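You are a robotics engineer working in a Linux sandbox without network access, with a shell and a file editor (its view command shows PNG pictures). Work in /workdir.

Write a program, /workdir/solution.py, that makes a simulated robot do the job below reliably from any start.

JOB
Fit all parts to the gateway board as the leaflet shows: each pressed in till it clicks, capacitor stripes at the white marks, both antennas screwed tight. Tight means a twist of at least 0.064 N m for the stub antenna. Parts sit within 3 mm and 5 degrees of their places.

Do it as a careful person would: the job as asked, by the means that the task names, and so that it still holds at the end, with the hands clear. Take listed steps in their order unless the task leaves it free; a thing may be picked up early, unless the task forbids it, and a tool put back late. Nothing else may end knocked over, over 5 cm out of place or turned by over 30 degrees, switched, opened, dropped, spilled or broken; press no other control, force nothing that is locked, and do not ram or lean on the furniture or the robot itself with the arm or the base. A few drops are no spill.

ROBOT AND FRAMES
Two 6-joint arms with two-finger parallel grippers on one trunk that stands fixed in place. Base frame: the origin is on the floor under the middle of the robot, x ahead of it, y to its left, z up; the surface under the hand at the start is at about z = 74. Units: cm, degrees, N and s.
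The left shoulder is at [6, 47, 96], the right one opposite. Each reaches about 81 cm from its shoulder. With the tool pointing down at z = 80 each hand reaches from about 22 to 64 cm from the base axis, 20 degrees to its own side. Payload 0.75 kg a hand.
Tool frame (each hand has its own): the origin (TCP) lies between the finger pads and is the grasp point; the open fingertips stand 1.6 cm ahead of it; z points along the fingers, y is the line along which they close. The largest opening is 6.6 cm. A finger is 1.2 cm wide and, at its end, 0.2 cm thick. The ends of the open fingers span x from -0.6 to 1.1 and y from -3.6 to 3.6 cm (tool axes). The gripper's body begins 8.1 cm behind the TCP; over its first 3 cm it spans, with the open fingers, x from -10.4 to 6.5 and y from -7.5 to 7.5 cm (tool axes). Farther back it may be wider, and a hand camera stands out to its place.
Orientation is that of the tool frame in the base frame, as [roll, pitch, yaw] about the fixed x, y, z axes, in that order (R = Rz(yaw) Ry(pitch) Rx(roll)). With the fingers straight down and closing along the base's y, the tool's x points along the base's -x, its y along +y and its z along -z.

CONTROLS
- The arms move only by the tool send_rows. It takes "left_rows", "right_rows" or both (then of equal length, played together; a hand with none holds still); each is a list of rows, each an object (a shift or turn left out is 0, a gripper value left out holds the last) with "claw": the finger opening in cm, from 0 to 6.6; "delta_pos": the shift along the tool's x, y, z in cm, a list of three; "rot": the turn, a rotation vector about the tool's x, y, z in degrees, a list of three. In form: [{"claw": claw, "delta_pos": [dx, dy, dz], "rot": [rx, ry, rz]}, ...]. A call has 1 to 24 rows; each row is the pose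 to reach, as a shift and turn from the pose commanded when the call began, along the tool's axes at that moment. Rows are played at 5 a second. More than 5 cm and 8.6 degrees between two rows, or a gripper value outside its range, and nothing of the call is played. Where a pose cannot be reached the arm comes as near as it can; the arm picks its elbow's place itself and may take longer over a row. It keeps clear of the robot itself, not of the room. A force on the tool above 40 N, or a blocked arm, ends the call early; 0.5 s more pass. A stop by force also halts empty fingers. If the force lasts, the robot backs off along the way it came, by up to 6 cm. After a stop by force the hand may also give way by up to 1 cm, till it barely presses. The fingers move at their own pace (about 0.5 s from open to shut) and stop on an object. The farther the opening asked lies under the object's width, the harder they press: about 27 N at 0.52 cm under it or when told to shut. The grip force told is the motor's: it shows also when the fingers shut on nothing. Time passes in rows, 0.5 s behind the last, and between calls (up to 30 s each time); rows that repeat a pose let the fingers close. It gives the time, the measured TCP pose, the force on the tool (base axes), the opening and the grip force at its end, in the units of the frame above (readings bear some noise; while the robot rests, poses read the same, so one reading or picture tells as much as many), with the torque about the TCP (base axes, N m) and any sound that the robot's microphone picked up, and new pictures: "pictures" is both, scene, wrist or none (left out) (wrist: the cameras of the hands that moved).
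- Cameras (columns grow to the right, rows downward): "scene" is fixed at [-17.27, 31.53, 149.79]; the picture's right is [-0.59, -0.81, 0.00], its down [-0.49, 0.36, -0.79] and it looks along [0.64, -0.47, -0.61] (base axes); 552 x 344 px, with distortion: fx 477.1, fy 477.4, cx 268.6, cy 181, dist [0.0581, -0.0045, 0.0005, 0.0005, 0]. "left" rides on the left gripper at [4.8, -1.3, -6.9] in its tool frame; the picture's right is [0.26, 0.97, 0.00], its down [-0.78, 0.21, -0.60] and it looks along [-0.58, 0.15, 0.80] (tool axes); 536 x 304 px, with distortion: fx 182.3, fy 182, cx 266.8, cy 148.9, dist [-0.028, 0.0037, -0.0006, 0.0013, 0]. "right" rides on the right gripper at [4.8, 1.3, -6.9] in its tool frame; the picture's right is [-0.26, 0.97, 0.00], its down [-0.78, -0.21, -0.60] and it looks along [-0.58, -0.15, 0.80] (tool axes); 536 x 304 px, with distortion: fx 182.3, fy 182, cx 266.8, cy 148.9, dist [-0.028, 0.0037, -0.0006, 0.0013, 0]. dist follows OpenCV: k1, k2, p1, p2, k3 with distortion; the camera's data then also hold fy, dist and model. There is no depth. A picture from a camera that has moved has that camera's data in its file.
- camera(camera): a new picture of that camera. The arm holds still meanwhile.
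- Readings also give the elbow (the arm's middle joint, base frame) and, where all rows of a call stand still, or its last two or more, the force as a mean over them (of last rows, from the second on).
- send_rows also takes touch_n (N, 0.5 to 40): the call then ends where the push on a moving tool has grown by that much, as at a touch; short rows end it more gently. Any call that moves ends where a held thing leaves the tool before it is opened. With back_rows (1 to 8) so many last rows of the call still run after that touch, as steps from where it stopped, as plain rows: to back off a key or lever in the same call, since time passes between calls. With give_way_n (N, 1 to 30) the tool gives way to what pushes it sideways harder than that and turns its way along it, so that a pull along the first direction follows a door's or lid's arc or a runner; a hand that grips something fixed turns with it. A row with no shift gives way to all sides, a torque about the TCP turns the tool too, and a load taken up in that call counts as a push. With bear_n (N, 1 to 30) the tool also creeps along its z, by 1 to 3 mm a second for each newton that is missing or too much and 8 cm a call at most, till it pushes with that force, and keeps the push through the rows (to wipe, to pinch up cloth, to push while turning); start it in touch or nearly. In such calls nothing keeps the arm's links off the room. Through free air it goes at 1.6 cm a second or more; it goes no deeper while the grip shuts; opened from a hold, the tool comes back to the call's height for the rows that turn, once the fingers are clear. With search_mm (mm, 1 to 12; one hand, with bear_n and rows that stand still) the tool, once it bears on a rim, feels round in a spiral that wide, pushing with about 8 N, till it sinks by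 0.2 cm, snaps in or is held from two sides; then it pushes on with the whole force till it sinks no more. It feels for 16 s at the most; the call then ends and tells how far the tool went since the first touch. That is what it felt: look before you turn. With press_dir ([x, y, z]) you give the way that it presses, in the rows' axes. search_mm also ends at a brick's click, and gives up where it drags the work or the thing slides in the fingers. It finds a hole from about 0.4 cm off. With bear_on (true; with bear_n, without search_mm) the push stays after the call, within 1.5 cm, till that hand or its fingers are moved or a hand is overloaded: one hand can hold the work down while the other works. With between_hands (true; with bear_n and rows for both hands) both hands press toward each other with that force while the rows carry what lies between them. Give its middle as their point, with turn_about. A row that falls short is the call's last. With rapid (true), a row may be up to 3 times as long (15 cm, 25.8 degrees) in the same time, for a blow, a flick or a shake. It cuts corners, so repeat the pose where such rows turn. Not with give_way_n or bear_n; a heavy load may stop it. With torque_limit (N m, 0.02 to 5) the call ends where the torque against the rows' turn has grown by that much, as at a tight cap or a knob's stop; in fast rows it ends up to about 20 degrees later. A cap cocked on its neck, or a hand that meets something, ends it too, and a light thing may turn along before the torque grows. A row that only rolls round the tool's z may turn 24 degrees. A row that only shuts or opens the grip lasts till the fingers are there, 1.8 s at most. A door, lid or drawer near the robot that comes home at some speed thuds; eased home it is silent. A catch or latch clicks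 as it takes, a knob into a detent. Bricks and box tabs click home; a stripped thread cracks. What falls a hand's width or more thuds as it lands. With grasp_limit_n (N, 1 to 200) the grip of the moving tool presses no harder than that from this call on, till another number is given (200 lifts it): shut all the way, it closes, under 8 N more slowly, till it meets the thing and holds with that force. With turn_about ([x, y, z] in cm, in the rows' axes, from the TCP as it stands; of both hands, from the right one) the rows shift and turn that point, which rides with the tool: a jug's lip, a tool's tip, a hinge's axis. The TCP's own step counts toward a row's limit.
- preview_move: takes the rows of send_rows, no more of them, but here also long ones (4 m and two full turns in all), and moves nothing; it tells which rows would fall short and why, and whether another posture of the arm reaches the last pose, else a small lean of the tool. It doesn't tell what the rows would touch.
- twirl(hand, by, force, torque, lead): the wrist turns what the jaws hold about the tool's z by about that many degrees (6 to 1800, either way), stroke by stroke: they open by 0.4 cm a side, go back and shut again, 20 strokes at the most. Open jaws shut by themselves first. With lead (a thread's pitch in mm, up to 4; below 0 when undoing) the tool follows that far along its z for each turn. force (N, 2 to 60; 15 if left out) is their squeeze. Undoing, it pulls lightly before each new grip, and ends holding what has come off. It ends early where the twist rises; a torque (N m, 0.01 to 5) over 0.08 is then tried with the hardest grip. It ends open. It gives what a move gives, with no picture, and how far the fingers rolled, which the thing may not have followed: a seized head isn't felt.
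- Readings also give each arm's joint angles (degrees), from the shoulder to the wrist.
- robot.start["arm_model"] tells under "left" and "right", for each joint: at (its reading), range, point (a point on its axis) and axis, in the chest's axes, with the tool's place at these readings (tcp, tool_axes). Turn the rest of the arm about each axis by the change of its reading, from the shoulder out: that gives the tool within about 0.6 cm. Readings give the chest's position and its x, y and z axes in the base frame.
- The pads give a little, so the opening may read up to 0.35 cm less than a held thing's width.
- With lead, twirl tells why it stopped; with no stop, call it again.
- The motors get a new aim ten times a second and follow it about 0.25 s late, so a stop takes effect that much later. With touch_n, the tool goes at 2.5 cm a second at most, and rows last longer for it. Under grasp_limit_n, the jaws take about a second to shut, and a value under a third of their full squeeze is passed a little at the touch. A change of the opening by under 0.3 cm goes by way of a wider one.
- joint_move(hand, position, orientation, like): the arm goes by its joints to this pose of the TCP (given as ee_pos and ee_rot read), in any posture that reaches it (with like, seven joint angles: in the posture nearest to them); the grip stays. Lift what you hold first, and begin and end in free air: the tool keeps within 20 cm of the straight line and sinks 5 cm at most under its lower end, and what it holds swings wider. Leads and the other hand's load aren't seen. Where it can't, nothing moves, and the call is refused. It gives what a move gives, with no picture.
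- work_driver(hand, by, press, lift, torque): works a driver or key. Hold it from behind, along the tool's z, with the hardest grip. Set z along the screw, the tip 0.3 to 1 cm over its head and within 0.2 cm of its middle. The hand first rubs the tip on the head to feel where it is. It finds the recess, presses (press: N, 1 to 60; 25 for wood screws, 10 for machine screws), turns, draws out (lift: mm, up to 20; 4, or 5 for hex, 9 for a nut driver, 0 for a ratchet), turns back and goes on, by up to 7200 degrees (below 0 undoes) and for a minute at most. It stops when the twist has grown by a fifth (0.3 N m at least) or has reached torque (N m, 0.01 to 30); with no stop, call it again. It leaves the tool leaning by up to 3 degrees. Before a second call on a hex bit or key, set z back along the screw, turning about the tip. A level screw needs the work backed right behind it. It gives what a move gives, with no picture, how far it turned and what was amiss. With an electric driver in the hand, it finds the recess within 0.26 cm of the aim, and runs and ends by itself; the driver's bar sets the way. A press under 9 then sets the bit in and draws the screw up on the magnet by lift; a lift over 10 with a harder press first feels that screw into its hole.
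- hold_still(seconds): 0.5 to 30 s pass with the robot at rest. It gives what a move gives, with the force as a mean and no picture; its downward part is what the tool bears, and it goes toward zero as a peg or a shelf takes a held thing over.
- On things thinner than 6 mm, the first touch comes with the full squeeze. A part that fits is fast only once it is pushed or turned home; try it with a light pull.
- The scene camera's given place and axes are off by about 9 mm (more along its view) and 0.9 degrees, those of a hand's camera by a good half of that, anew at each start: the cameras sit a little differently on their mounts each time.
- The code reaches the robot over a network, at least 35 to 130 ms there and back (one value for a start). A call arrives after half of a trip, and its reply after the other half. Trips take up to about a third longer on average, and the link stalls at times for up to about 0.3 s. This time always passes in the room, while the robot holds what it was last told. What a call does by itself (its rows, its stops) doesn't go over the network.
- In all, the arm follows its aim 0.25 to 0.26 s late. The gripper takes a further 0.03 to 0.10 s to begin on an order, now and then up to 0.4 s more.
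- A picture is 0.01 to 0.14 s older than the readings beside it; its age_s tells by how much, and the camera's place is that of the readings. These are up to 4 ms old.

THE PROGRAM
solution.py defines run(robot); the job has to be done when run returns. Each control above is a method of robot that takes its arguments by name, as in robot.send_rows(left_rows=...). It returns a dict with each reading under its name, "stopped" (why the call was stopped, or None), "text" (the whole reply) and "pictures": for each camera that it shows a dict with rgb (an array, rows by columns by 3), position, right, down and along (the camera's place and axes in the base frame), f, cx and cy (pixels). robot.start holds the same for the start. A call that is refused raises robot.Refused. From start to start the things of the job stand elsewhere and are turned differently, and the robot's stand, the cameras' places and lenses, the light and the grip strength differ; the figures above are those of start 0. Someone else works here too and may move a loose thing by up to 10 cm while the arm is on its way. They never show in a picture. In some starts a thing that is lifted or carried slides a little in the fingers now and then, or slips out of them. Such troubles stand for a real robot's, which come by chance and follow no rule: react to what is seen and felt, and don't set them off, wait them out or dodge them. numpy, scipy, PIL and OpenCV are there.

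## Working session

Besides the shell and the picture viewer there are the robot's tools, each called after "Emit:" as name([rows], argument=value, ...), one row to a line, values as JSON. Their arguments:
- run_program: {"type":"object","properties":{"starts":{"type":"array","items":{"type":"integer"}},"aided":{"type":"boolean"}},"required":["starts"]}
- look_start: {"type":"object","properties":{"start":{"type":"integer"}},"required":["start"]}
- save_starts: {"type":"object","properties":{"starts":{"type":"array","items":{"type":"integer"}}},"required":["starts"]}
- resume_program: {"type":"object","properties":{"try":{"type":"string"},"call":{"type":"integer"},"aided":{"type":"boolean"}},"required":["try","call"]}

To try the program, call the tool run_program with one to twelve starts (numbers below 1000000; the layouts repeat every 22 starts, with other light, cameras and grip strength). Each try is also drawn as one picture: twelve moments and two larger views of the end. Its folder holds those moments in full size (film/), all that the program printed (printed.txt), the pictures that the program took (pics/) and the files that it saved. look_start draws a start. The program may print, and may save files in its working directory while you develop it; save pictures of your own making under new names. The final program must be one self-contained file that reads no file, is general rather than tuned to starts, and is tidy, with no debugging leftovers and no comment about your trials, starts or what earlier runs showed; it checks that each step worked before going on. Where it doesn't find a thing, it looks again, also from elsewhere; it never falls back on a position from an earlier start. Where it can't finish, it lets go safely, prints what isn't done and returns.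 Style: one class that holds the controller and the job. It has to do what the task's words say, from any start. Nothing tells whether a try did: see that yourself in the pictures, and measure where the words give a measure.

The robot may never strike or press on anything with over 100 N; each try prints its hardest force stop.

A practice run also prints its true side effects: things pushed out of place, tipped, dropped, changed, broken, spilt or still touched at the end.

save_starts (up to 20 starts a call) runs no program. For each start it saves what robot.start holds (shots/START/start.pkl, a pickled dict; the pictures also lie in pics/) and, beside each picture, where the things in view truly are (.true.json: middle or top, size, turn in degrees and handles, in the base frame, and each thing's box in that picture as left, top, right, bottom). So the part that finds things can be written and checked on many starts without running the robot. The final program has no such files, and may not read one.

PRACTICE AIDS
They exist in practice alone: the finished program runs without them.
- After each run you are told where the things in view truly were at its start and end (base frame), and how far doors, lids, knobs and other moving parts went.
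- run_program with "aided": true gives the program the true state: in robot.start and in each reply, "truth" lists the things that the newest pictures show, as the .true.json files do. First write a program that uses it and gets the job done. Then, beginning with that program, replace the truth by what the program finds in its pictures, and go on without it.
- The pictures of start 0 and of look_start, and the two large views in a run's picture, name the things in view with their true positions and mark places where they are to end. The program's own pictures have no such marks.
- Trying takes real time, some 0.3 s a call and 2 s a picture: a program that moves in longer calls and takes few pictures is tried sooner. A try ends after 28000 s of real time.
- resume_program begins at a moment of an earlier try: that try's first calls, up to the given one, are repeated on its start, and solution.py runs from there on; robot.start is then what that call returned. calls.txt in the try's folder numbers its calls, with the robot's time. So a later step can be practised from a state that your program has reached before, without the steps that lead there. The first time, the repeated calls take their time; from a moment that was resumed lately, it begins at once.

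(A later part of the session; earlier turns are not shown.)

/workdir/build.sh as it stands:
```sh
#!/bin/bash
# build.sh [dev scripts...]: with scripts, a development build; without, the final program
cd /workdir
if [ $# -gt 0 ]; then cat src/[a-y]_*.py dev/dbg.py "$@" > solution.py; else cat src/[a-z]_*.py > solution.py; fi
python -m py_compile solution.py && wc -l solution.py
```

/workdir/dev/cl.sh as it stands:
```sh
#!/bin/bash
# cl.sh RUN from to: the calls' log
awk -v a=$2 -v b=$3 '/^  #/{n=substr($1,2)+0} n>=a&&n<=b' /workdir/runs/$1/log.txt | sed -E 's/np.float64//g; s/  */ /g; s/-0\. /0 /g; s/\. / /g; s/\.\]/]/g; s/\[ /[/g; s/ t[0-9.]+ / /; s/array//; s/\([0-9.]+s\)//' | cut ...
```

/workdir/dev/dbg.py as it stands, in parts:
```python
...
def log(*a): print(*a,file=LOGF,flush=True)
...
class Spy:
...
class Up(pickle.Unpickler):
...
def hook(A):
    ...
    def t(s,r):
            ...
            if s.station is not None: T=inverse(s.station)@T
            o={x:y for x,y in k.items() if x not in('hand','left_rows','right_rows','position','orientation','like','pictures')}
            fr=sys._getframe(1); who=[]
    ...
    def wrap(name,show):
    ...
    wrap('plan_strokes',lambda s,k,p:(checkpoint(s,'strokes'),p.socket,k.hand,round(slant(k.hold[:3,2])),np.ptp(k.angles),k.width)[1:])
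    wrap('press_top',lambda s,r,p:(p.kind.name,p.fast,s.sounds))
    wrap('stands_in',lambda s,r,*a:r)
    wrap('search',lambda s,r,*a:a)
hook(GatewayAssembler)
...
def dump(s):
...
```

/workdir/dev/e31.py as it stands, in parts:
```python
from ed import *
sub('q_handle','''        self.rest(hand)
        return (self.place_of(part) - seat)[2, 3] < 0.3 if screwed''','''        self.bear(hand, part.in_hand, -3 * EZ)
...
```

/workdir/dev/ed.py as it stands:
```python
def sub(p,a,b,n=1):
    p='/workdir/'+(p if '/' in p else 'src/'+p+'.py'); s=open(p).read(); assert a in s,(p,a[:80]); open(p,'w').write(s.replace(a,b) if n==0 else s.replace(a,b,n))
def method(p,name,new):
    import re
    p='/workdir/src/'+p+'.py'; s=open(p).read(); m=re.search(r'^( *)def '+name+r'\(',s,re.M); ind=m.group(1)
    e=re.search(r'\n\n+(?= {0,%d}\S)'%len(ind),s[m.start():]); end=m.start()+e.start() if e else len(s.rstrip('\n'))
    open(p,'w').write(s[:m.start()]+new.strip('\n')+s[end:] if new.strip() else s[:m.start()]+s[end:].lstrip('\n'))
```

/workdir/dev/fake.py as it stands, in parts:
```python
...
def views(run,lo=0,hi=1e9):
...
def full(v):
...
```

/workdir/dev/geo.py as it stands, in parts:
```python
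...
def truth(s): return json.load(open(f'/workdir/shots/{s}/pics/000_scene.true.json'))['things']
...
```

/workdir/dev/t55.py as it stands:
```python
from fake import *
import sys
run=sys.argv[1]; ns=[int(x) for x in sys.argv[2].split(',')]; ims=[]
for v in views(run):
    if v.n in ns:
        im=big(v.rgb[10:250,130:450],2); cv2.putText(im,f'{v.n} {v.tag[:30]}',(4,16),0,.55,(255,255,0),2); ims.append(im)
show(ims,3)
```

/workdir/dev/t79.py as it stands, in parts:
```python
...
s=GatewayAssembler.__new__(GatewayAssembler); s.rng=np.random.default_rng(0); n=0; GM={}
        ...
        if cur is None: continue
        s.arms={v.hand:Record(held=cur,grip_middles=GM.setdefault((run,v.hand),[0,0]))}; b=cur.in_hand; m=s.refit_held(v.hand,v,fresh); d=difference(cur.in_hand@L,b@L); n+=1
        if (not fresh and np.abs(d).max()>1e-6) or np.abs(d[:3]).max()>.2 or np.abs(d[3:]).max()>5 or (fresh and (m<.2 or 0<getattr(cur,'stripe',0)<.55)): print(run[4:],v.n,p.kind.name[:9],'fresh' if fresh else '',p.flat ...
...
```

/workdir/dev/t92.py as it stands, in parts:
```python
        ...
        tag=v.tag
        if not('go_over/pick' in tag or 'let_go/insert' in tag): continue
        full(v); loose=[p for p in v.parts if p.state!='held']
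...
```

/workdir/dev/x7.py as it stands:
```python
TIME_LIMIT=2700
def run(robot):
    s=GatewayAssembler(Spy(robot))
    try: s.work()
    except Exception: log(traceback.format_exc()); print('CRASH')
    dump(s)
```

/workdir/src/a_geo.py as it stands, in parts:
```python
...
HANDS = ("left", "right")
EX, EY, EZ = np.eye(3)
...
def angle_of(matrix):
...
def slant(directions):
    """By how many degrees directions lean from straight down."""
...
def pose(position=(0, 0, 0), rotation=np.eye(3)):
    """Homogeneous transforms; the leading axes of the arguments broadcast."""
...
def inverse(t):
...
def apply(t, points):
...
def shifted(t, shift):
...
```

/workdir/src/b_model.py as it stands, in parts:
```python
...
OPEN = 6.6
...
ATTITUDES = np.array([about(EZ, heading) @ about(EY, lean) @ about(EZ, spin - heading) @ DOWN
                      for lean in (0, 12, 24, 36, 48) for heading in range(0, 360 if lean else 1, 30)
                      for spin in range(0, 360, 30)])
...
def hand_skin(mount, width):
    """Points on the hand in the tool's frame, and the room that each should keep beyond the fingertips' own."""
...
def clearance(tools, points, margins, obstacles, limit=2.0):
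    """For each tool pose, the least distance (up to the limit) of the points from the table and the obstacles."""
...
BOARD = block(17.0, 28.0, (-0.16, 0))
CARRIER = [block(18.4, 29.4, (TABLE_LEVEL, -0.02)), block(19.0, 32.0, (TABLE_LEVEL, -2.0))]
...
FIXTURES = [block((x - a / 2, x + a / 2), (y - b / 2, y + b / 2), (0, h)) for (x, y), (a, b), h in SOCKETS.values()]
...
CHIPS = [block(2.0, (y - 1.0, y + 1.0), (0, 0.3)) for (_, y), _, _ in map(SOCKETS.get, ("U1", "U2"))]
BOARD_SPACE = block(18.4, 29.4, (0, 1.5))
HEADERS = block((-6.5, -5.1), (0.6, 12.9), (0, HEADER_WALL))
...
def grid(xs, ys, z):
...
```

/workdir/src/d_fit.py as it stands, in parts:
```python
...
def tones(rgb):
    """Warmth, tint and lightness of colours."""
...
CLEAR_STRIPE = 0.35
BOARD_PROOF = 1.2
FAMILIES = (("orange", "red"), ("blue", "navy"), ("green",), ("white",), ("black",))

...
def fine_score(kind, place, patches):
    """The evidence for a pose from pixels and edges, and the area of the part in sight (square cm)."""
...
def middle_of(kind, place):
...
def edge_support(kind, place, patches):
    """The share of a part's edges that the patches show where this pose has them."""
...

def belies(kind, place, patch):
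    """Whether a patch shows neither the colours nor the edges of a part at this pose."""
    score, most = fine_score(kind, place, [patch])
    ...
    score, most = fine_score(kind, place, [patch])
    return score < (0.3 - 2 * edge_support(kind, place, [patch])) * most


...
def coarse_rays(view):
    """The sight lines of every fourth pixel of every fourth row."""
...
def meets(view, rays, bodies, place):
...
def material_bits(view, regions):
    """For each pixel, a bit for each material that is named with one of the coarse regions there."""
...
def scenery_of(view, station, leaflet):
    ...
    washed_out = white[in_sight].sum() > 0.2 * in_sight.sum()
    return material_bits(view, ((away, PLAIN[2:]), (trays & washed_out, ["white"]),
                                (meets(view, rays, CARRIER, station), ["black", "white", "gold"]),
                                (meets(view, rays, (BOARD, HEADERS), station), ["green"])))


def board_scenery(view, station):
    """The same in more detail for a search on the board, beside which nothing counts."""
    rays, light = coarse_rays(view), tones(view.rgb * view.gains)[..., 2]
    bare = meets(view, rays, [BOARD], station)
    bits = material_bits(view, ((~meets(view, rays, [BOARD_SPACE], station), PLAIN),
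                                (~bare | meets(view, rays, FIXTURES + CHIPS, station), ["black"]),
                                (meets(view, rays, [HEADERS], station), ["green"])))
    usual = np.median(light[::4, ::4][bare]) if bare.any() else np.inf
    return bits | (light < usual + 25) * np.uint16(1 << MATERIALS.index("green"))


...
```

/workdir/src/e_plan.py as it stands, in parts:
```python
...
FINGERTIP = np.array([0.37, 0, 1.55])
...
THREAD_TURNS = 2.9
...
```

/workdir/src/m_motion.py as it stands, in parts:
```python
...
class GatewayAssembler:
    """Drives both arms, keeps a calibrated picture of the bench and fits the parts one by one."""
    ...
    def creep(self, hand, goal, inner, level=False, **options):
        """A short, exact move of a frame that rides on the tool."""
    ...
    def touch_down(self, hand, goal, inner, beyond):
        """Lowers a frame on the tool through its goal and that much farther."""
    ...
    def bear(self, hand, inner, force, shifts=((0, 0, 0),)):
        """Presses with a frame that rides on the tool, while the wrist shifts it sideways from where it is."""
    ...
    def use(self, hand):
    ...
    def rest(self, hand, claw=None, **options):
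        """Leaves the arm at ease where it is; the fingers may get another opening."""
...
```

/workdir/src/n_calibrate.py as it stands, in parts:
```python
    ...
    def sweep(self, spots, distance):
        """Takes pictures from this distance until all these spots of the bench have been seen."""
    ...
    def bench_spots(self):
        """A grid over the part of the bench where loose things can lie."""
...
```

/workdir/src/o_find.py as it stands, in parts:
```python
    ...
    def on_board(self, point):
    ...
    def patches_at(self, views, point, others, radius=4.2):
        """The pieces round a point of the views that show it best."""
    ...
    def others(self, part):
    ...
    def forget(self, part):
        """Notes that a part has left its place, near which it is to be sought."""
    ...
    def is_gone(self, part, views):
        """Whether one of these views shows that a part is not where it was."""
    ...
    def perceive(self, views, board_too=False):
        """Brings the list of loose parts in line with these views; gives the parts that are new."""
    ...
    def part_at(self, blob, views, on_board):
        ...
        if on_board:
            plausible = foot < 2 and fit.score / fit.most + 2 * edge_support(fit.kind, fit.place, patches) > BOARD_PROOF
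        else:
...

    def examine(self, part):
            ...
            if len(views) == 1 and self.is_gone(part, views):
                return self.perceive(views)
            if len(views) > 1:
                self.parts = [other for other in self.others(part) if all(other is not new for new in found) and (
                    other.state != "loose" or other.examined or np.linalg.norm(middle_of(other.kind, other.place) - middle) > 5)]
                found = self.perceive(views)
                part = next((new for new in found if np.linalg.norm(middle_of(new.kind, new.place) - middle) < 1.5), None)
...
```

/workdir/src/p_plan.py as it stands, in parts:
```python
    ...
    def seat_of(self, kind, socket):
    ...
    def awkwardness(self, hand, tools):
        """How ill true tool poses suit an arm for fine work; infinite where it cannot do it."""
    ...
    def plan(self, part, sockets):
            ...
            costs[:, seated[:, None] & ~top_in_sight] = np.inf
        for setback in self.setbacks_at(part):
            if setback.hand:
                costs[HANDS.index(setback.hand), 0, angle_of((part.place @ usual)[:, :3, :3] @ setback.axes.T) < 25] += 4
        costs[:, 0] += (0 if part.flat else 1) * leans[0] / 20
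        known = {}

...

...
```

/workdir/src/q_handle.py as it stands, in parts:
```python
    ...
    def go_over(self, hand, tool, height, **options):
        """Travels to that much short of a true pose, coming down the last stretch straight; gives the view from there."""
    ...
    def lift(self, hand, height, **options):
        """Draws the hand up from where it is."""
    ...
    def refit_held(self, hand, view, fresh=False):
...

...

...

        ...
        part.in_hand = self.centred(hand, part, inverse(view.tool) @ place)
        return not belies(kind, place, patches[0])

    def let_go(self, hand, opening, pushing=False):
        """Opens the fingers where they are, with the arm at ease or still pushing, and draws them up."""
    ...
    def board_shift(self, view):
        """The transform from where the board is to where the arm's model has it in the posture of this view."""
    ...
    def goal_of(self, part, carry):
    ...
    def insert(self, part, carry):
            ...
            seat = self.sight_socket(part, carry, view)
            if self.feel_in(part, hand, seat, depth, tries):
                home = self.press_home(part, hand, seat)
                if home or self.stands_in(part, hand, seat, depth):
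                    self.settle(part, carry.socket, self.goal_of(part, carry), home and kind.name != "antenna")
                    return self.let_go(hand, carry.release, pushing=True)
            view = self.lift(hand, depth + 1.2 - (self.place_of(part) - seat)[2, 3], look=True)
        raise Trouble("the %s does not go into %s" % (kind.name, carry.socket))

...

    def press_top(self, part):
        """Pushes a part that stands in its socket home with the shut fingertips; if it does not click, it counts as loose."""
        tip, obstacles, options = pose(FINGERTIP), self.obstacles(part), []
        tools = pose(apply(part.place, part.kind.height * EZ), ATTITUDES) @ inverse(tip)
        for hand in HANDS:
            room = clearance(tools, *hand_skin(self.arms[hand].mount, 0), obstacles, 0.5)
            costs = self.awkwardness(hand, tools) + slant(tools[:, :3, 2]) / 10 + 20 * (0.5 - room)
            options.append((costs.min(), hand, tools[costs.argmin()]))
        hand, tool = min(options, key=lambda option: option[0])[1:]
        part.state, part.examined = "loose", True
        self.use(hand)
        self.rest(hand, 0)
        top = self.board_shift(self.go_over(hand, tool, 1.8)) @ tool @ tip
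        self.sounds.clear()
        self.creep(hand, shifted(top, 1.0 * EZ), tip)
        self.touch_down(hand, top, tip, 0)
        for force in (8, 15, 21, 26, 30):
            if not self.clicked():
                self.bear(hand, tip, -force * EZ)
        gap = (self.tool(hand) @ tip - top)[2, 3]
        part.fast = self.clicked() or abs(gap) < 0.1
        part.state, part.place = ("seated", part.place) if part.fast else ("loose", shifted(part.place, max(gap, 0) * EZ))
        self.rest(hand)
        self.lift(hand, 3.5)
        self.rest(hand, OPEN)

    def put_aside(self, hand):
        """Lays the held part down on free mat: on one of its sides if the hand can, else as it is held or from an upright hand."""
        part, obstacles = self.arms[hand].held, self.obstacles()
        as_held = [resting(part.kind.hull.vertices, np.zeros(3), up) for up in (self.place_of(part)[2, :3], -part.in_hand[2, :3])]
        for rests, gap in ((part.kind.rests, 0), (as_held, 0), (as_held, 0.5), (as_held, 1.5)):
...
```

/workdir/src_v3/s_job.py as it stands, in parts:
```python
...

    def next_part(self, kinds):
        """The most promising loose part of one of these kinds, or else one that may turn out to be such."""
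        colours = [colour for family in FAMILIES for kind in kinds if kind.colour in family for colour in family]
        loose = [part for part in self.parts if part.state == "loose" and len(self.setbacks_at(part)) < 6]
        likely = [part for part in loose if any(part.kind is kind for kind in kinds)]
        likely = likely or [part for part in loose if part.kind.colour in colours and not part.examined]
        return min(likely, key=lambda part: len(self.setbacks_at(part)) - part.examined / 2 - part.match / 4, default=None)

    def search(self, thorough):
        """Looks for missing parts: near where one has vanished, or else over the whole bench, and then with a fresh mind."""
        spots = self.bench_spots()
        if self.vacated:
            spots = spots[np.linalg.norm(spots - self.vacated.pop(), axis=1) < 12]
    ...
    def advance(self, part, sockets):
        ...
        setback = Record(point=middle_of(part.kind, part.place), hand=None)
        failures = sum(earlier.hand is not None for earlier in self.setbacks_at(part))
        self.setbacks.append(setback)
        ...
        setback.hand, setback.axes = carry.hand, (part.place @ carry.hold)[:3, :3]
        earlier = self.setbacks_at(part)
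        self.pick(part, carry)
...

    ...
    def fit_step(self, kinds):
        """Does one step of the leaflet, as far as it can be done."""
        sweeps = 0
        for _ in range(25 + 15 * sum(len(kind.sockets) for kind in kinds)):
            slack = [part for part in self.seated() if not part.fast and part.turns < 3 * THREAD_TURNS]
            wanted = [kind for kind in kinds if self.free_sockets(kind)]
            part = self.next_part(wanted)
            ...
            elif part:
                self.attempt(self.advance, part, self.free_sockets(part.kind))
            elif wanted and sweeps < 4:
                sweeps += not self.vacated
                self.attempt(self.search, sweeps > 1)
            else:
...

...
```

```bash
cd /workdir/dev; python t98.py 025_start0:224,225 025_start0:311,312,313 025_start12:479,481 025_start12:658,681 024_start9:440,441,442 024_start9:466,467,470 025_start2:250,251,253 025_start2:441,483
```

```text
025_start0:224,225 7s seated ['SH2', 'SH3']
    orange radio card [-1.64 16.    3.17] up [-0.02 -0.31 -0.95] m0.81 e0.51 1 FALSE
    4-way plug [ 5.25 12.04  0.67] up [-1. -0.  0.] m0.13 e0.29 2 FALSE
    orange radio card [5.71 5.88 1.22] up [ 0.97  0.14 -0.19] m0.93 e0.58 2 FALSE
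    purple radio card [-5.76 15.15  2.5 ] up [-0.45  0.35 -0.82] m0.67 e0.41 1 FALSE
    medium can [5.92 1.39 1.04] up [0.14 0.2  0.97] m0.95 e0.62 1 wrongkind
    3-way plug [-0.31 13.36  2.79] up [0.24 0.01 0.97] m0.32 e0.52 1 FALSE
    long can [ 5.93 -5.25  0.51] up [-0.    0.02  1.  ] m1.02 e0.85 2 OK 0.22
    5-way plug [  4.87 -11.94   0.67] up [-1.  0.  0.] m0.26 e0.48 1 FALSE
    small can [-8.78 -5.29  1.13] up [-0.84 -0.16 -0.52] m0.90 e0.41 1 FALSE
025_start0:311,312,313 13s seated ['SH2']
    4-way plug [  6.88 -11.72   0.68] up [-1.  0. -0.] m0.13 e0.17 2 FALSE
    long can [ 6.02 -0.43  1.39] up [0.24 0.25 0.94] m0.79 e0.63 2 wrongkind
    small can [  4.33 -14.3    1.71] up [ 0.88 -0.33 -0.34] m1.03 e0.45 1 FALSE
    orange radio card [5.49 6.5  0.49] up [ 1. -0. -0.] m0.68 e0.48 2 FALSE
    orange radio card [-7.95 -5.84  1.73] up [-0. -0. -1.] m0.65 e0.38 1 FALSE
    3-way plug [-5.44 -1.95  0.67] up [-1. -0.  0.] m0.14 e0.31 1 FALSE
    5-way plug [-6.39 -9.83  0.67] up [-1.  0.  0.] m0.11 e0.26 1 FALSE
    orange radio card [1.72 3.   2.37] up [ 0.61 -0.79  0.05] m0.25 e0.52 2 FALSE
    medium can [ 7.98 -7.02  2.21] up [ 0.45 -0.58  0.68] m0.61 e0.00 0 FALSE
    orange radio card [ 1.03 -2.64  2.06] up [ 0.74 -0.67 -0.02] m0.70 e0.00 0 FALSE
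    orange radio card [  7.45 -11.4    1.73] up [ 0. -0. -1.] m0.13 e0.31 2 FALSE
025_start12:479,481 8s seated ['SH3']
    long can [  2.36 -11.95   0.57] up [0. 0. 1.] m0.67 e0.17 2 FALSE
    medium can [ 2.43 -7.72  2.78] up [-0.34 -0.09  0.93] m0.54 e0.16 1 FALSE
    purple radio card [ 1.39 -6.75  2.34] up [-0.2   0.37 -0.91] m0.59 e0.35 1 FALSE
    4-way plug [  0.8  -10.69   1.22] up [ 0. -0.  1.] m0.08 e0.29 2 FALSE
    small can [ -8.05 -11.68   2.02] up [ 0.07 -0.81 -0.58] m1.02 e0.41 1 FALSE
    purple radio card [-5.96 -8.14  1.71] up [ 0. -0. -1.] m-0.02 e0.36 1 FALSE
    orange radio card [ -2.6  -14.98   2.32] up [-0.06 -0.92 -0.39] m0.86 e0.54 1 FALSE
025_start12:658,681 8s seated ['U1', 'U2', 'K1', 'F2', 'J1', 'J3', 'J2', 'K2', 'K3']
    relay [-5.63 -9.55  1.76] up [-0.  0.  1.] m1.08 e0.62 2 OK 0.11
    orange radio card [-7.11 -8.03  0.53] up [1. 0. 0.] m0.25 e0.28 2 FALSE
    relay [ -5.64 -12.31   1.71] up [0.06 0.1  0.99] m0.42 e0.56 2 OK 0.19
    4-way plug [-0.36  4.46  1.54] up [-0.45 -0.34  0.83] m0.15 e0.39 1 wrongkind
    5-way plug [-8.93  4.12  2.32] up [-0.6   0.8  -0.08] m0.13 e0.00 0 FALSE
    purple radio card [ 0.77 -7.02  3.07] up [ 0.08 -0.84 -0.53] m0.22 e0.00 0 FALSE
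    medium can [-3.39  9.98  0.58] up [-0.  0.  1.] m0.75 e0.30 1 FALSE
    small can [ 4.93 -6.64  2.46] up [ 0.9   0.4  -0.18] m1.26 e0.00 0 FALSE
    blue fuse [-5.68 -3.8   1.54] up [0.02 0.56 0.83] m1.31 e0.90 1 OK 0.57
    relay [-5.69 -6.74  1.67] up [-0.  0.  1.] m1.10 e0.65 2 OK 0.33
    3-way plug [-0.79 11.95  0.66] up [-1.  0.  0.] m0.36 e0.56 1 FALSE
024_start9:440,441,442 3s seated ['J3', 'J2', 'M2']
    purple radio card [  0.1  -11.85   1.72] up [ 0.01 -0.   -1.  ] m0.61 e0.35 1 OK 0.54
    purple radio card [-9.75 -8.68  1.7 ] up [-0.32 -0.08 -0.95] m0.49 e0.53 3 FALSE
    long can [ -3.57 -14.77   0.63] up [ 0.63 -0.33 -0.7 ] m0.89 e0.49 1 FALSE
024_start9:466,467,470 8s seated ['C1', 'M1', 'ANT1']
    5-way plug [4.9  5.5  1.22] up [-0. -0.  1.] m0.05 e0.26 1 FALSE
    4-way plug [ 4.71 10.77  1.55] up [-0.57  0.82 -0.06] m0.04 e0.00 0 FALSE
    long can [ 7.05 14.52  0.58] up [-0. -0.  1.] m0.80 e0.40 1 FALSE
    3-way plug [-7.33 -5.79  0.65] up [ 1. -0. -0.] m0.12 e0.00 0 FALSE
    capacitor [ 0.08 11.7   1.05] up [-0.81  0.58 -0.  ] m0.55 e0.34 1 OK 0.29
    orange radio card [-8.65 -8.56  2.77] up [ 0.1   0.91 -0.4 ] m0.79 e0.73 1 FALSE
    relay [-0.88 -8.2   2.42] up [ 0.97 -0.25 -0.01] m0.46 e0.23 1 FALSE
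    purple radio card [  0.09 -11.41   2.17] up [ 0.18 -0.01  0.98] m0.63 e0.00 0 OK 0.24
    medium can [ -3.08 -15.18   2.17] up [-0.77 -0.58  0.27] m0.56 e0.52 1 FALSE
    small can [-0.07 -6.01  2.41] up [-0.94  0.23  0.27] m0.21 e0.43 1 wrongkind
025_start2:250,251,253 7s seated ['SH2', 'U1', 'F2']
    long can [-6.37 14.35  0.58] up [-0. -0.  1.] m0.50 e0.33 1 FALSE
    blue fuse [-5.79 -3.54  0.83] up [ 0.42 -0.82  0.39] m0.73 e0.44 1 OK 0.76
    orange radio card [-9.19 10.07  1.71] up [ 0.01  0.   -1.  ] m0.69 e0.56 1 FALSE
    orange radio card [6.57 5.84 0.54] up [ 1. -0. -0.] m0.91 e0.00 0 wrongkind
    5-way plug [-5.7  10.32  0.71] up [-1.  0.  0.] m0.11 e0.30 2 FALSE
    orange radio card [-5.75 -9.06  2.72] up [-0.43  0.21 -0.88] m0.12 e0.34 1 FALSE
    heat sink [0.06 3.56 0.93] up [ 0.   -0.01  1.  ] m0.65 e0.46 2 OK 0.29
    4-way plug [-8.07  3.13  1.23] up [0.01 0.   1.  ] m0.12 e0.50 1 FALSE
    medium can [ -7.57 -13.65   0.58] up [-0. -0.  1.] m0.29 e0.50 1 FALSE
025_start2:441,483 7s seated ['SH3', 'SH1', 'SH2', 'U1', 'U2', 'K2', 'K1', 'K3']
    relay [-5.63 -9.6   1.77] up [-0. -0.  1.] m0.95 e0.56 2 OK 0.08
    purple radio card [-6.4 -7.7  2.3] up [ 0.99 -0.13  0.01] m0.60 e0.33 2 wrongkind
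    relay [ -5.91 -12.58   1.14] up [ 1.  0. -0.] m0.18 e0.20 2 OK 0.86
    orange radio card [ -0.04 -15.39   0.39] up [ 0.98  0.21 -0.  ] m0.48 e0.40 1 FALSE
    long can [3.91 4.95 2.75] up [-0.92 -0.3   0.27] m0.68 e0.55 1 FALSE
    medium can [ 9.89 -4.42  0.64] up [-0.01  0.    1.  ] m1.66 e0.47 1 FALSE
    5-way plug [  0.95 -11.01   1.45] up [-0.91 -0.27  0.3 ] m0.19 e0.24 2 FALSE
    small can [ 2.43 -0.89  3.51] up [-0.53  0.73  0.44] m0.69 e0.38 1 FALSE
    3-way plug [1.03 6.09 1.22] up [ 0. -0.  1.] m0.14 e0.38 1 FALSE
    relay [-5.04 -6.79  1.68] up [ 0. -0.  1.] m1.06 e0.81 1 OK 0.64
```

```bash
cd /workdir/dev; cat > e33.py <<'E'
from ed import *
sub('d_fit','''    return material_bits(view, ((away, PLAIN[2:]), (trays & washed_out, ["white"]),
                                (meets(view, rays, CARRIER, station), ["black", "white", "gold"]),
                                (meets(view, rays, (BOARD, HEADERS), station), ["green"])))
''','''    light, board = tones(view.rgb * view.gains)[..., 2], meets(view, rays, [BOARD], station)
    bare = board & (view.finger_distance[::4, ::4] > 5)
    dull = light < (np.median(light[::4, ::4][bare]) + 30 if bare.any() else np.inf)
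    return material_bits(view, [(board, ["green"])]) * dull | material_bits(view, [
        (away, PLAIN[2:]), (trays & washed_out, ["white"]), (meets(view, rays, [HEADERS], station), ["green"]),
        (meets(view, rays, CARRIER, station), ["black", "white", "gold"])])
''')
method('d_fit','board_scenery','''
def board_scenery(view, station):
    """The same in more detail for a search on the board, beside which nothing counts."""
    rays = coarse_rays(view)
    dark = meets(view, rays, FIXTURES + CHIPS, station) | ~meets(view, rays, [BOARD], station)
    return view.scenery & 1 << MATERIALS.index("green") | material_bits(view, [
        (~meets(view, rays, [BOARD_SPACE], station), PLAIN), (dark, ["black"])])
''')
sub('o_find',"plausible = foot < 2 and fit.score / fit.most + 2 * edge_support(fit.kind, fit.place, patches) > BOARD_PROOF",
 "plausible = (foot < 1.7 and fit.score > 0.3 * fit.most\n                         and edge_support(fit.kind, fit.place, patches) > (0.5 if close > 1 else 0.4))")
sub('d_fit',"BOARD_PROOF = 1.2\n","")
E
python e33.py; sed -i 's/m=s.refit_held(v.hand,v,fresh)/m=float(s.refit_held(v.hand,v,fresh))/; s/\[0,0\]/[0]/' t79.py; python t79.py 024_start3 024_start7 024_start9 025_start12 025_start2 025_start0 | cut -c1-150;  python t98.py 025_start12:569,595 025_start2:361,390 024_start9:124,159 024_start3:116,161 025_start0:635,676
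```

```text
start7 381 capacitor fresh True [-0.01  0.04 -0.01 -0.   -0.08  0.  ] m1.0 0.15
start9 135 capacitor fresh True [ 0.01 -0.    0.01 -0.    0.03 -0.  ] m1.0 0.2
start12 242 red fuse fresh True [-0.51 -0.01  0.77  0.01 -3.16  0.02] m1.0 0
start12 329 red fuse fresh True [-0.01 -0.   -0.   -0.   -0.   -0.  ] m0.0 0
start12 689 capacitor fresh True [-0.01  0.    0.01 12.    0.25 -0.05] m1.0 0.65
start12 707 capacitor fresh True [-0.01 -0.   -0.01  6.01  0.13 -0.04] m1.0 0.64
start12 791 capacitor fresh True [ 0.84 -0.    0.68 -1.39 35.45  2.72] m1.0 0.65
start2 427 relay  True [ 0.28  0.   -0.06 -0.    3.17  0.  ] m1.0 0
start2 493 capacitor fresh True [-0.05  0.    0.01  0.   -0.01 -0.  ] m1.0 0.2
start2 815 capacitor fresh True [ 0.06  0.   -0.02  0.    0.23  0.  ] m1.0 0.54
334 {('024_start3', 'right'): (np.float64(0.01), np.float64(0.01)), ('024_start3', 'left'): (np.float64(0.0), np.float64(0.0)), ('024_start7', 'right'
025_start12:569,595 19s seated ['SH1', 'F2', 'J1', 'J3', 'J2']
    blue fuse [-5.58 -4.1   1.16] up [ 0.01 -0.05  1.  ] m0.75 e0.48 2 OK 0.10
    4-way plug [-6.36  2.4   3.36] up [-0.65 -0.28  0.7 ] m0.55 e0.40 2 FALSE
    medium can [-16.02   8.58   0.75] up [-0.7  -0.37  0.61] m1.82 e0.46 1 FALSE
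025_start2:361,390 22s seated ['SH1', 'SH2', 'U1', 'F1', 'J3', 'J1', 'J2']
    purple radio card [5.7  6.26 1.86] up [ 0.08 -0.04 -1.  ] m0.79 e0.53 1 wrongkind
    red fuse [-5.82 -3.15  0.19] up [0.   1.   0.05] m0.67 e0.48 1 wrongkind
    orange radio card [6.72 0.38 0.52] up [ 1. -0.  0.] m0.40 e0.41 1 wrongkind
    medium can [ -7.3  -14.82   0.49] up [-0.68  0.08 -0.72] m0.80 e0.44 1 FALSE
024_start9:124,159 15s seated ['J3', 'J1', 'J2', 'C1']
    long can [-10.74   0.31   2.74] up [-0.36 -0.75  0.55] m0.38 e0.44 1 FALSE
    orange radio card [-1.94 -6.42  2.12] up [ 0.78  0.1  -0.61] m0.55 e0.70 1 FALSE
    5-way plug [-6.08  7.04  1.38] up [-0. -0.  1.] m0.62 e0.62 1 wrongkind
    4-way plug [-2.68 -7.98  2.07] up [-0.71 -0.21 -0.67] m0.60 e0.41 1 FALSE
024_start3:116,161 11s seated ['J3', 'J1', 'J2']
    4-way plug [-7.3   2.49  1.51] up [-0.88 -0.11  0.46] m0.39 e0.55 1 wrongkind
    5-way plug [-7.15  7.99  1.11] up [-0.97 -0.04  0.23] m0.34 e0.45 2 wrongkind
025_start0:635,676 13s seated ['U1', 'F2', 'F1', 'J3', 'J1', 'J2']
    purple radio card [5.61 6.09 1.79] up [ 0.01 -0.   -1.  ] m0.77 e0.45 1 FALSE
    blue fuse [-6.01 -5.78  0.19] up [0.   1.   0.05] m0.66 e0.43 1 FALSE
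    red fuse [-5.51 -1.51  1.33] up [0.02 0.01 1.  ] m0.44 e0.53 1 OK 0.22
    orange radio card [-9.4   1.12  1.  ] up [-0.9  -0.05  0.44] m0.37 e0.00 0 FALSE
```

```bash
cd /workdir/dev; cat > e34.py <<'E'
from ed import *
sub('q_handle','''            if self.feel_in(part, hand, seat, depth, tries):
                home = self.press_home(part, hand, seat)
                if home or self.stands_in(part, hand, seat, depth):
                    self.settle(part, carry.socket, self.goal_of(part, carry), home and kind.name != "antenna")
                    return self.let_go(hand, carry.release, pushing=True)
''','''            try:
                inside = self.feel_in(part, hand, seat, depth, tries) and (
                    self.press_home(part, hand, seat) or self.stands_in(part, hand, seat, depth))
            except Trouble:
                inside = self.clicked()
                if not inside:
                    raise
            if inside:
                part.state, part.socket, part.place, part.turns = "seated", carry.socket, self.goal_of(part, carry), 0
                part.fast, self.parts = self.clicked() and kind.name != "antenna", self.others(part) + [part]
                return self.let_go(hand, carry.release, pushing=True)
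''')
method('q_handle','settle','')
method('q_handle','press_top','''
    def press_top(self, part):
        """Pushes a part that stands in its socket home with the shut fingertips; if it stays proud, it counts as loose."""
        tip, obstacles, options = pose(FINGERTIP), self.obstacles(part), []
        tools = pose(apply(part.place, part.kind.height * EZ), ATTITUDES) @ inverse(tip)
        for hand in HANDS:
            room = clearance(tools, *hand_skin(self.arms[hand].mount, 0), obstacles, 0.5)
            costs = self.awkwardness(hand, tools) + slant(tools[:, :3, 2]) / 10 + 20 * (0.5 - room)
            options.append((costs.min(), hand, tools[costs.argmin()]))
        hand, tool = min(options, key=lambda option: option[0])[1:]
        part.turns += THREAD_TURNS
        self.use(hand)
        self.rest(hand, 0)
        top = self.board_shift(self.go_over(hand, tool, 2.2)) @ tool @ tip
        self.sounds.clear()
        self.creep(hand, shifted(top, 1.2 * EZ), tip)
        with contextlib.suppress(Trouble):
            self.touch_down(hand, top, tip, 0)
            for force in (8, 15, 21, 26, 30):
                if not self.clicked() and (self.tool(hand) @ tip - top)[2, 3] > -0.6:
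                    self.bear(hand, tip, -force * EZ)
        gap = (self.tool(hand) @ tip - top)[2, 3]
        part.fast = self.clicked() or -0.6 < gap < 0.15
        if not part.fast and gap > 0:
            part.state, part.place, part.flat, part.examined = "loose", shifted(part.place, gap * EZ), False, True
        elif not part.fast:
            self.forget(part)
        self.lift(hand, 3.5)
        self.rest(hand, OPEN)
''')
sub('q_handle',"        part.turns += THREAD_TURNS\n","")
sub('p_plan','''        for setback in self.setbacks_at(part):
            if setback.hand:
                costs[HANDS.index(setback.hand), 0, angle_of((part.place @ usual)[:, :3, :3] @ setback.axes.T) < 25] += 4
''','''        for p, place in enumerate(places[:1 + len(seats)]):
            for setback in self.setbacks_at(kind, place):
                if setback.hand:
                    costs[HANDS.index(setback.hand), p, angle_of((place @ usual)[:, :3, :3] @ setback.axes.T) < 25] += 4
''')
sub('p_plan',"for setback in self.setbacks_at(part):","for setback in self.setbacks_at(kind, part.place):")
method('s_job','setbacks_at','''
    def setbacks_at(self, kind, place):
        """What has gone wrong before with a part at this place."""
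        return [setback for setback in self.setbacks if np.linalg.norm(setback.point - middle_of(kind, place)) < 1.5]

    def open_sockets(self, kind):
        """The free sockets for a kind of part that have not been tried too often."""
        return [socket for socket in self.free_sockets(kind) if len(self.setbacks_at(kind, self.seat_of(kind, socket))) < 5]
''')
method('s_job','next_part','''
    def next_part(self, kinds):
        """The most promising loose part of one of these kinds, or else one that may turn out to be such."""
        def setbacks(part):
            return len(self.setbacks_at(part.kind, part.place))

        colours = [colour for family in FAMILIES for kind in kinds if kind.colour in family for colour in family]
        loose = [part for part in self.parts if part.state == "loose" and setbacks(part) < 6]
        likely = [part for part in loose if any(part.kind is kind for kind in kinds)]
        likely = likely or [part for part in loose if part.kind.colour in colours and not part.examined]
        return min(likely, key=lambda part: setbacks(part) - part.examined / 2 - part.match / 4, default=None)
''')
method('s_job','search','''
    def search(self, kinds, thorough):
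        """Looks for missing parts: near where one has vanished, or else everywhere, and then with a fresh mind."""
        bench, board = self.bench_spots(), apply(self.station, grid(np.arange(-7.5, 8, 3), np.arange(-13.5, 14, 3), 1))
        if self.vacated:
            point = self.vacated.pop()
            bench, board = (spots[np.linalg.norm(spots - point, axis=1) < 12] for spots in (bench, board))
        elif thorough:
            self.setbacks.clear()
            for part in self.parts:
                part.examined = False
        self.perceive(self.sweep(bench, 21))
        if not self.next_part(kinds):
            self.perceive(self.sweep(board, 17), board_too=True)
''')
sub('s_job',"for earlier in self.setbacks_at(part))","for earlier in self.setbacks_at(part.kind, part.place))")
sub('s_job',"earlier = self.setbacks_at(part)","earlier = self.setbacks_at(part.kind, part.place)")
sub('s_job',"wanted = [kind for kind in kinds if self.free_sockets(kind)]","wanted = [kind for kind in kinds if self.open_sockets(kind)]")
sub('s_job',"self.attempt(self.advance, part, self.free_sockets(part.kind))","self.attempt(self.advance, part, self.open_sockets(part.kind))")
sub('s_job',"self.attempt(self.search, sweeps > 1)","self.attempt(self.search, wanted, sweeps > 1)")
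sub('s_job','''        sweeps = 0
        for _''','''        sweeps, self.setbacks = 0, []
        for _''')
sub('o_find',"                return self.perceive(views)\n","                return self.perceive(views, self.on_board(middle))\n")
sub('o_find',"found = self.perceive(views)","found = self.perceive(views, self.on_board(middle))")
sub('dev/dbg.py',"wrap('search',lambda s,r,*a:a)","wrap('search',lambda s,r,*a:a[1:])")
E
python e34.py; ./cl.sh 025_start12 276 332 170 | grep -v "creep\|travel/look\|CHECK"; python t55.py 025_start12 279,287,322,329,369,376
```

```text
PERCEIVE red fuse [29.4 -34.6 74.3] up[0 1 0.05] m1.27 ex 
PERCEIVE red fuse [29.4 -34.6 74.3] up[0 1 0.05] m1.01 ex 
PLAN red fuse [29.4 -34.6 74.3] up[0 1 0.05] m1.01 ex -> right F1 more0 slant 37>50 w1.85+1.4 tip[0 0.12 1.27] y[1 0 0] camup 0.6>-0.8 
 #279 travel/go_over r [-18.52 -26.11 5.25] z [-0.25 0.54 -0.81] F [6 0 -4] w 6.6 0.0 
 #280 travel/go_over r [-18.88 -26.12 1.19] z [-0.21 0.56 -0.8 ] F [-5 1 4] w 6.6 0.0 
 #281 rest/pick r [-18.83 -26.1 1.19] z [-0.21 0.56 -0.8 ] F [-2 0 3] w 3.15 0.0 
 #286 rest/pick r [-19.23 -26.23 -1.16] z [-0.21 0.57 -0.79] F [-1 -2 1] w 1.83 25.9 
 #287 lift/pick r* [-20.3 -23.83 0.53] rv [86.3 15.9 16.9] F [4 1 -7] w 1.82 25.4 
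REFIT -0.10 [-0.07 0 -0.02 0 -0.01 0 ] 
TROUBLE the red fuse does not sit in the hand as planned
 #288 rest/recover r* [-20.33 -23.9 0.53] rv [86.4 16.1 16.9] F [-1 1 -3] w 1.82 25.9 
 #289 lift/recover r* [-20.33 -23.92 3.05] rv [86.2 16 16.6] F [1 0 -6] w 1.82 25.6 
 #290 travel/go_over r* [-18.91 -23.9 -1.22] rv [86.5 -0.3 0.5] F [-1 0 4] w 1.82 25.9 
REFIT -0.11 [0 0 0 0 0 -0] 
 #292 rest/let_go r [-18.96 -26.42 -1.13] z [0.01 0.6 -0.8 ] F [1 1 -2] w 3.29 0.0 
 #293 lift/let_go r [-19.06 -26.44 2.35] z [0.01 0.6 -0.8 ] F [4 0 -7] w 3.33 0.1 
 #296 rest/look_from r [-18.92 -25.66 0.72] z [0 0.21 -0.98] F [3 -1 -2] w 6.61 0.1 
PERCEIVE red fuse [29.6 -34.8 74.3] up[0 1 0.05] m1.36 ex 
PLAN_SNATCH red fuse [29.6 -34.8 74.3] up[0 1 0.05] m1.36 ex right cost 2.6 slant 1 y[-1 0 0.02] w1.9 o2.7 
 #298 travel/go_over r [-19.36 -24.75 1.48] z [0 -0.02 -1 ] F [1 1 4] w 6.61 0.0 
 #299 rest/pick r [-19.36 -24.8 1.48] z [0 -0.03 -1 ] F [-3 -2 -1] w 2.73 0.0 
 #303 rest/pick r [-19.27 -24.7 -1.02] z [0 -0.03 -1 ] F [-2 -2 2] w 1.77 28.2 
 #304 lift/pick r* [-19.17 -23.75 0.7 ] rv [86.8 -2 -2.1] F [-1 0 -7] w 1.79 27.8 
REFIT 0.98 [0.04 0 0.03 0 0.02 0 ] 
 #305 travel/go_over r* [-19.5 -23.72 -1.22] rv [86.9 0 0.2] F [0 1 4] w 1.79 27.8 
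REFIT 0.97 [0 0 0 0 0 -0] 
 #307 rest/let_go r [-19.11 -24.53 -0.97] z [0.02 -0.02 -1 ] F [2 -1 -1] w 3.28 0.1 
 #308 lift/let_go r [-19.15 -24.47 2.43] z [0.02 -0.02 -1 ] F [-1 0 -7] w 3.28 0.1 
 #310 rest/look_from r [-18.56 -24.99 0.79] z [-0.11 0.18 -0.98] F [0 -2 -1] w 6.59 0.1 
PERCEIVE red fuse [29.6 -34.7 74.3] up[0 1 0.06] m1.25 ex 
PLAN red fuse [29.6 -34.7 74.3] up[0 1 0.06] m1.25 ex -> right F1 more0 slant 57>30 w1.85+1.4 tip[0 0.24 1.27] y[-1 0 0] camup -0.8>0.5 
 #313 travel/go_over r [-2.18 -33.02 11.65] z [0.69 0.18 -0.7 ] F [0 2 1] w 6.59 0.0 
 #314 travel/go_over r [-19.07 -26.4 1.4 ] z [0.03 0.83 -0.56] F [-3 0 5] w 6.59 0.0 
PERCEIVE 
TROUBLE the red fuse has been moved
PERCEIVE red fuse [29.6 -34.5 74 ] up[0 1 0.05] m0.80; capacitor [54.4 -29.2 75.5] up[-0.99 -0.1 0.04] m0.34 
SEARCH (False,) 
PERCEIVE red fuse [29.6 -34.7 74.2] up[0 1 0.05] m1.36 ex 
PLAN red fuse [29.6 -34.7 74.2] up[0 1 0.05] m1.36 ex -> right F1 more0 slant 37>50 w1.85+1.4 tip[0 0.12 1.27] y[1 0 0] camup 0.6>-0.8 
 #323 travel/go_over r [-19.14 -26.22 1.32] z [0.02 0.6 -0.8 ] F [-4 2 5] w 6.59 0.1 
 #324 rest/pick r [-19.13 -26.32 1.24] z [0.02 0.6 -0.8 ] F [3 0 -3] w 3.29 0.1 
 #328 rest/pick r [-19.57 -26.22 -1.17] z [0.01 0.61 -0.79] F [-3 -1 -0] w 1.83 27.5 
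 #329 lift/pick r* [-19.63 -23.69 0.51] rv [87.3 -0.8 -0.6] F [3 1 -7] w 1.83 27.3 
REFIT -0.33 [-0.01 0 0 0 0 0 ] 
TROUBLE the red fuse does not sit in the hand as planned
 #330 rest/recover r* [-19.6 -23.69 0.52] rv [87.3 -0.8 -0.7] F [2 1 -2] w 1.83 27.2 
 #331 lift/recover r* [-19.47 -23.85 2.96] rv [87 -1.4 -0.5] F [3 -1 -7] w 1.83 27.5 
 #332 travel/go_over r* [-19.14 -23.95 -1.3 ] rv [86.6 -0.4 0.5] F [-2 -1 5] w 1.83 27.4 
REFIT -0.25 [0 0 0 0 0 -0] 
```

View /workdir/v/a.png

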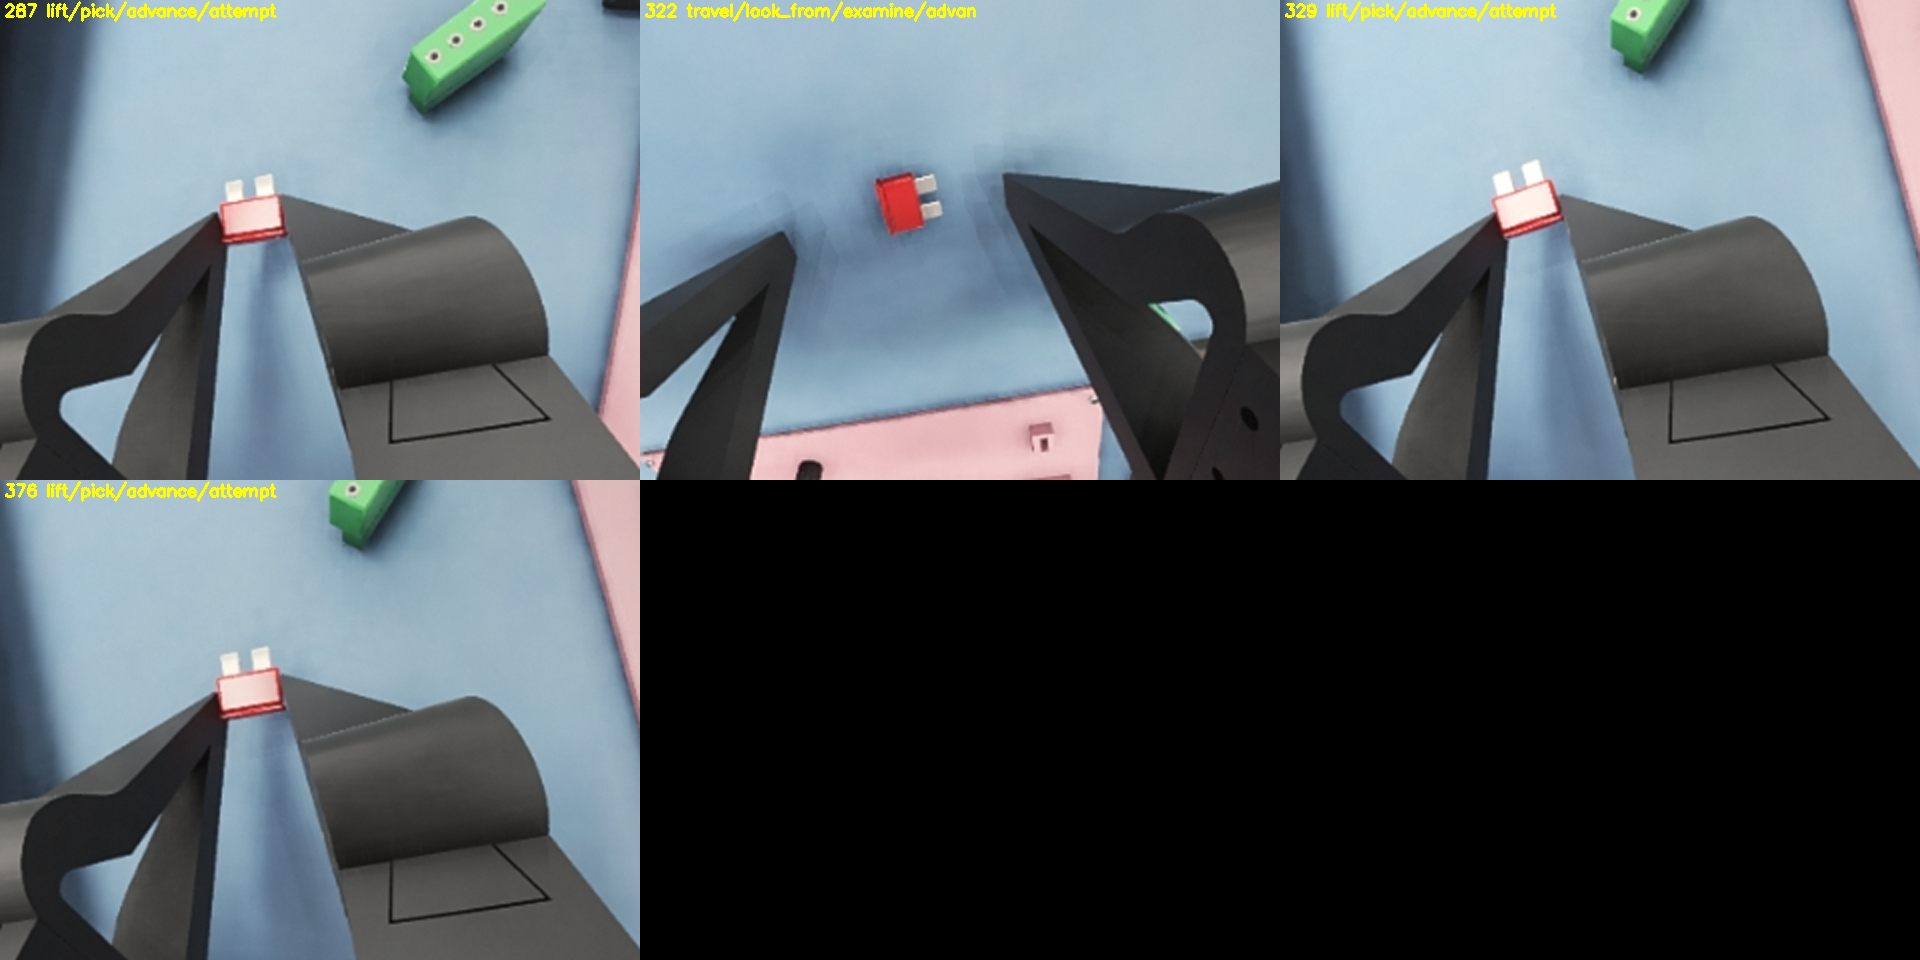

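```bash
cd /workdir/dev; python - <<'E'
from ed import *
sub('d_fit','''def belies(kind, place, patch):
    """Whether a patch shows neither the colours nor the edges of a part at this pose."""''','''def belies(kind, place, patch, proof=0.3):
    """Whether a patch shows neither the colours nor the edges of a part at this pose; glare can wash out the colours."""''')
sub('d_fit',"return score < (0.3 - 2 *","return score < (proof - 2 *")
sub('q_handle',"belies(kind, place, patches[0])","belies(kind, place, patches[0], -0.1)")
E
cat > t99.py <<'E'
from fake import *
import sys
np.set_printoptions(precision=2,suppress=True,linewidth=200)
for run in sys.argv[1:]:
    out=[]
    for v in views(run,40,900):
        if 'go_over/pick' not in v.tag: continue
        full(v); s=GatewayAssembler.__new__(GatewayAssembler); s.station=v.station; s.parts=v.parts
        tip=apply(v.tool,FINGERTIP); p=min(v.parts,key=lambda p:np.linalg.norm(middle_of(p.kind,p.place)-tip)); m=middle_of(p.kind,p.place)
        P=s.patches_at([v],m,s.others(p),3.2)
        if not P: out.append(f'{v.n}:nopatch'); continue
        sc,most=fine_score(p.kind,p.place,P)
        if sc<0.1*most:
            d=min([np.linalg.norm(np.array(t.get('middle') or t.get('top') or t.get('position'))[:2]-m[:2]) for t in v.truth or []],default=-1)
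            out.append(f'{v.n} {p.kind.name} c{sc/most:.2f} e{edge_support(p.kind,p.place,P):.2f} gone={s.is_gone(p,[v])} truth{d:.1f}')
    print(run,out)
E
python t99.py 025_start12 025_start0 025_start2 024_start3 024_start4 024_start9 2>&1 | tail; python t79.py 025_start12 025_start0 | grep m0
```

```text
Traceback (most recent call last):
  File "/workdir/dev/t99.py", line 14, in <module>
    d=min([np.linalg.norm(np.array(t.get('middle') or t.get('top') or t.get('position'))[:2]-m[:2]) for t in v.truth or []],default=-1)
                          ~~~~~~~~~~~~~~~~~~~~~~~~~~~~~~~~~~~~~~~~~~~~~~~~~~~~~~~~~~~~~~^^^^
IndexError: too many indices for array: array is 0-dimensional, but 1 were indexed
```

```bash
cd /workdir/dev; cat t70.py; python - <<'E'
from fake import *
v=next(views('025_start12',268,268)); print(v.truth[:2])
E
```

```text
from fake import *
import sys
# changes in the truth over a run: t70.py RUN index,...
idx=[int(x) for x in sys.argv[2].split(',')]; last=None
names=None
for v in views(sys.argv[1],*[int(x) for x in sys.argv[3:5]]):
    T=v.truth or []
    row=[(t['name'].split()[0][:5],t['centre'],round(t['yaw']),t.get('tilt',0)) for t in T if any(k in t['name'] for k in KEYS)] if False else None
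    want=[t for t in T if t['name'] in [ ['medium shield can','small shield can','long shield can','three-way terminal plug','four-way terminal plug','five-way terminal plug','plug-in relay','capacitor','blade fuse','heat sink','radio card'][i] for i in idx]]
    row={ (t['name'],j):(t['centre'],round(t['yaw']),t.get('tilt',0)) for j,t in enumerate(want) for j in [sum(u['name']==t['name'] for u in want[:j])]}
    last=last or {}
    ch={k:x for k,x in row.items() if last.get(k)!=x}
    if ch: print(v.n,v.tag.split('/')[1],' '.join(f"{k[0][:5]}{k[1]} {x[0]} {x[1]} t{x[2]}" for k,x in ch.items()))
    last.update(row)
[{'name': 'medium shield can', 'centre': [53.8, -4.0, 77.2], 'size': [3.7, 2.9, 1.2], 'yaw': -90.0, 'tilt': 0, 'foot_top_z': [76.6, 77.8]}, {'name': 'small shield can', 'centre': [53.8, -9.2, 77.2], 'size': [2.7, 2.7, 1.2], 'yaw': -89.0, 'tilt': 0, 'foot_top_z': [76.6, 77.8]}]
```

```bash
cd /workdir/dev; sed -i "s/t.get('middle') or t.get('top') or t.get('position')/t['centre']/" t99.py; python t99.py 025_start12 025_start0 025_start2 024_start3 024_start4 024_start9 2>&1 | tail; cd ..; sed -i 's/TIME_LIMIT=2700/TIME_LIMIT=3000/' dev/x7.py; ./build.sh dev/x7.py; python -m pyflakes solution.py 2>/dev/null | head
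```

```text
025_start12 ['221 blue fuse c-0.34 e0.27 gone=False truth1.1', '268 red fuse c-0.40 e0.27 gone=False truth0.9', '280 red fuse c-0.08 e0.65 gone=False truth0.9', '314 red fuse c-0.36 e0.33 gone=False truth1.0', '323 red fuse c0.00 e0.74 gone=False truth1.0', '359 red fuse c-0.42 e0.22 gone=False truth0.9', '370 red fuse c-0.01 e0.72 gone=False truth0.9', '405 red fuse c-0.42 e0.22 gone=False truth0.9', '463 red fuse c-0.03 e0.70 gone=False truth0.9']
025_start0 ['502 red fuse c0.06 e0.70 gone=False truth0.4', '812 relay c-0.52 e0.27 gone=False truth2.4']
025_start2 ['275 red fuse c0.02 e0.62 gone=False truth0.3']
024_start3 []
024_start4 []
024_start9 []
2665 solution.py
```

```bash
cd /workdir; cat > dev/x7.py <<'E'
TIME_LIMIT=3000
class Enough(Exception): pass
BAD=[]
def note(s,t):
    log('TROUBLE',t); BAD.append(3 if 'does not go' in str(t) else 0.3 if 'has been moved' in str(t) else 1)
    if sum(BAD)>8.5: raise Enough()
GatewayAssembler.note=note
def run(robot):
    s=GatewayAssembler(Spy(robot))
    try: s.work()
    except Enough: print('ENOUGH')
    except Exception: log(traceback.format_exc()); print('CRASH')
    dump(s)
E
./build.sh dev/x7.py; cp -r src src_v4; rm -rf runs/00*/pics runs/01*/pics
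```

```text
2672 solution.py
```

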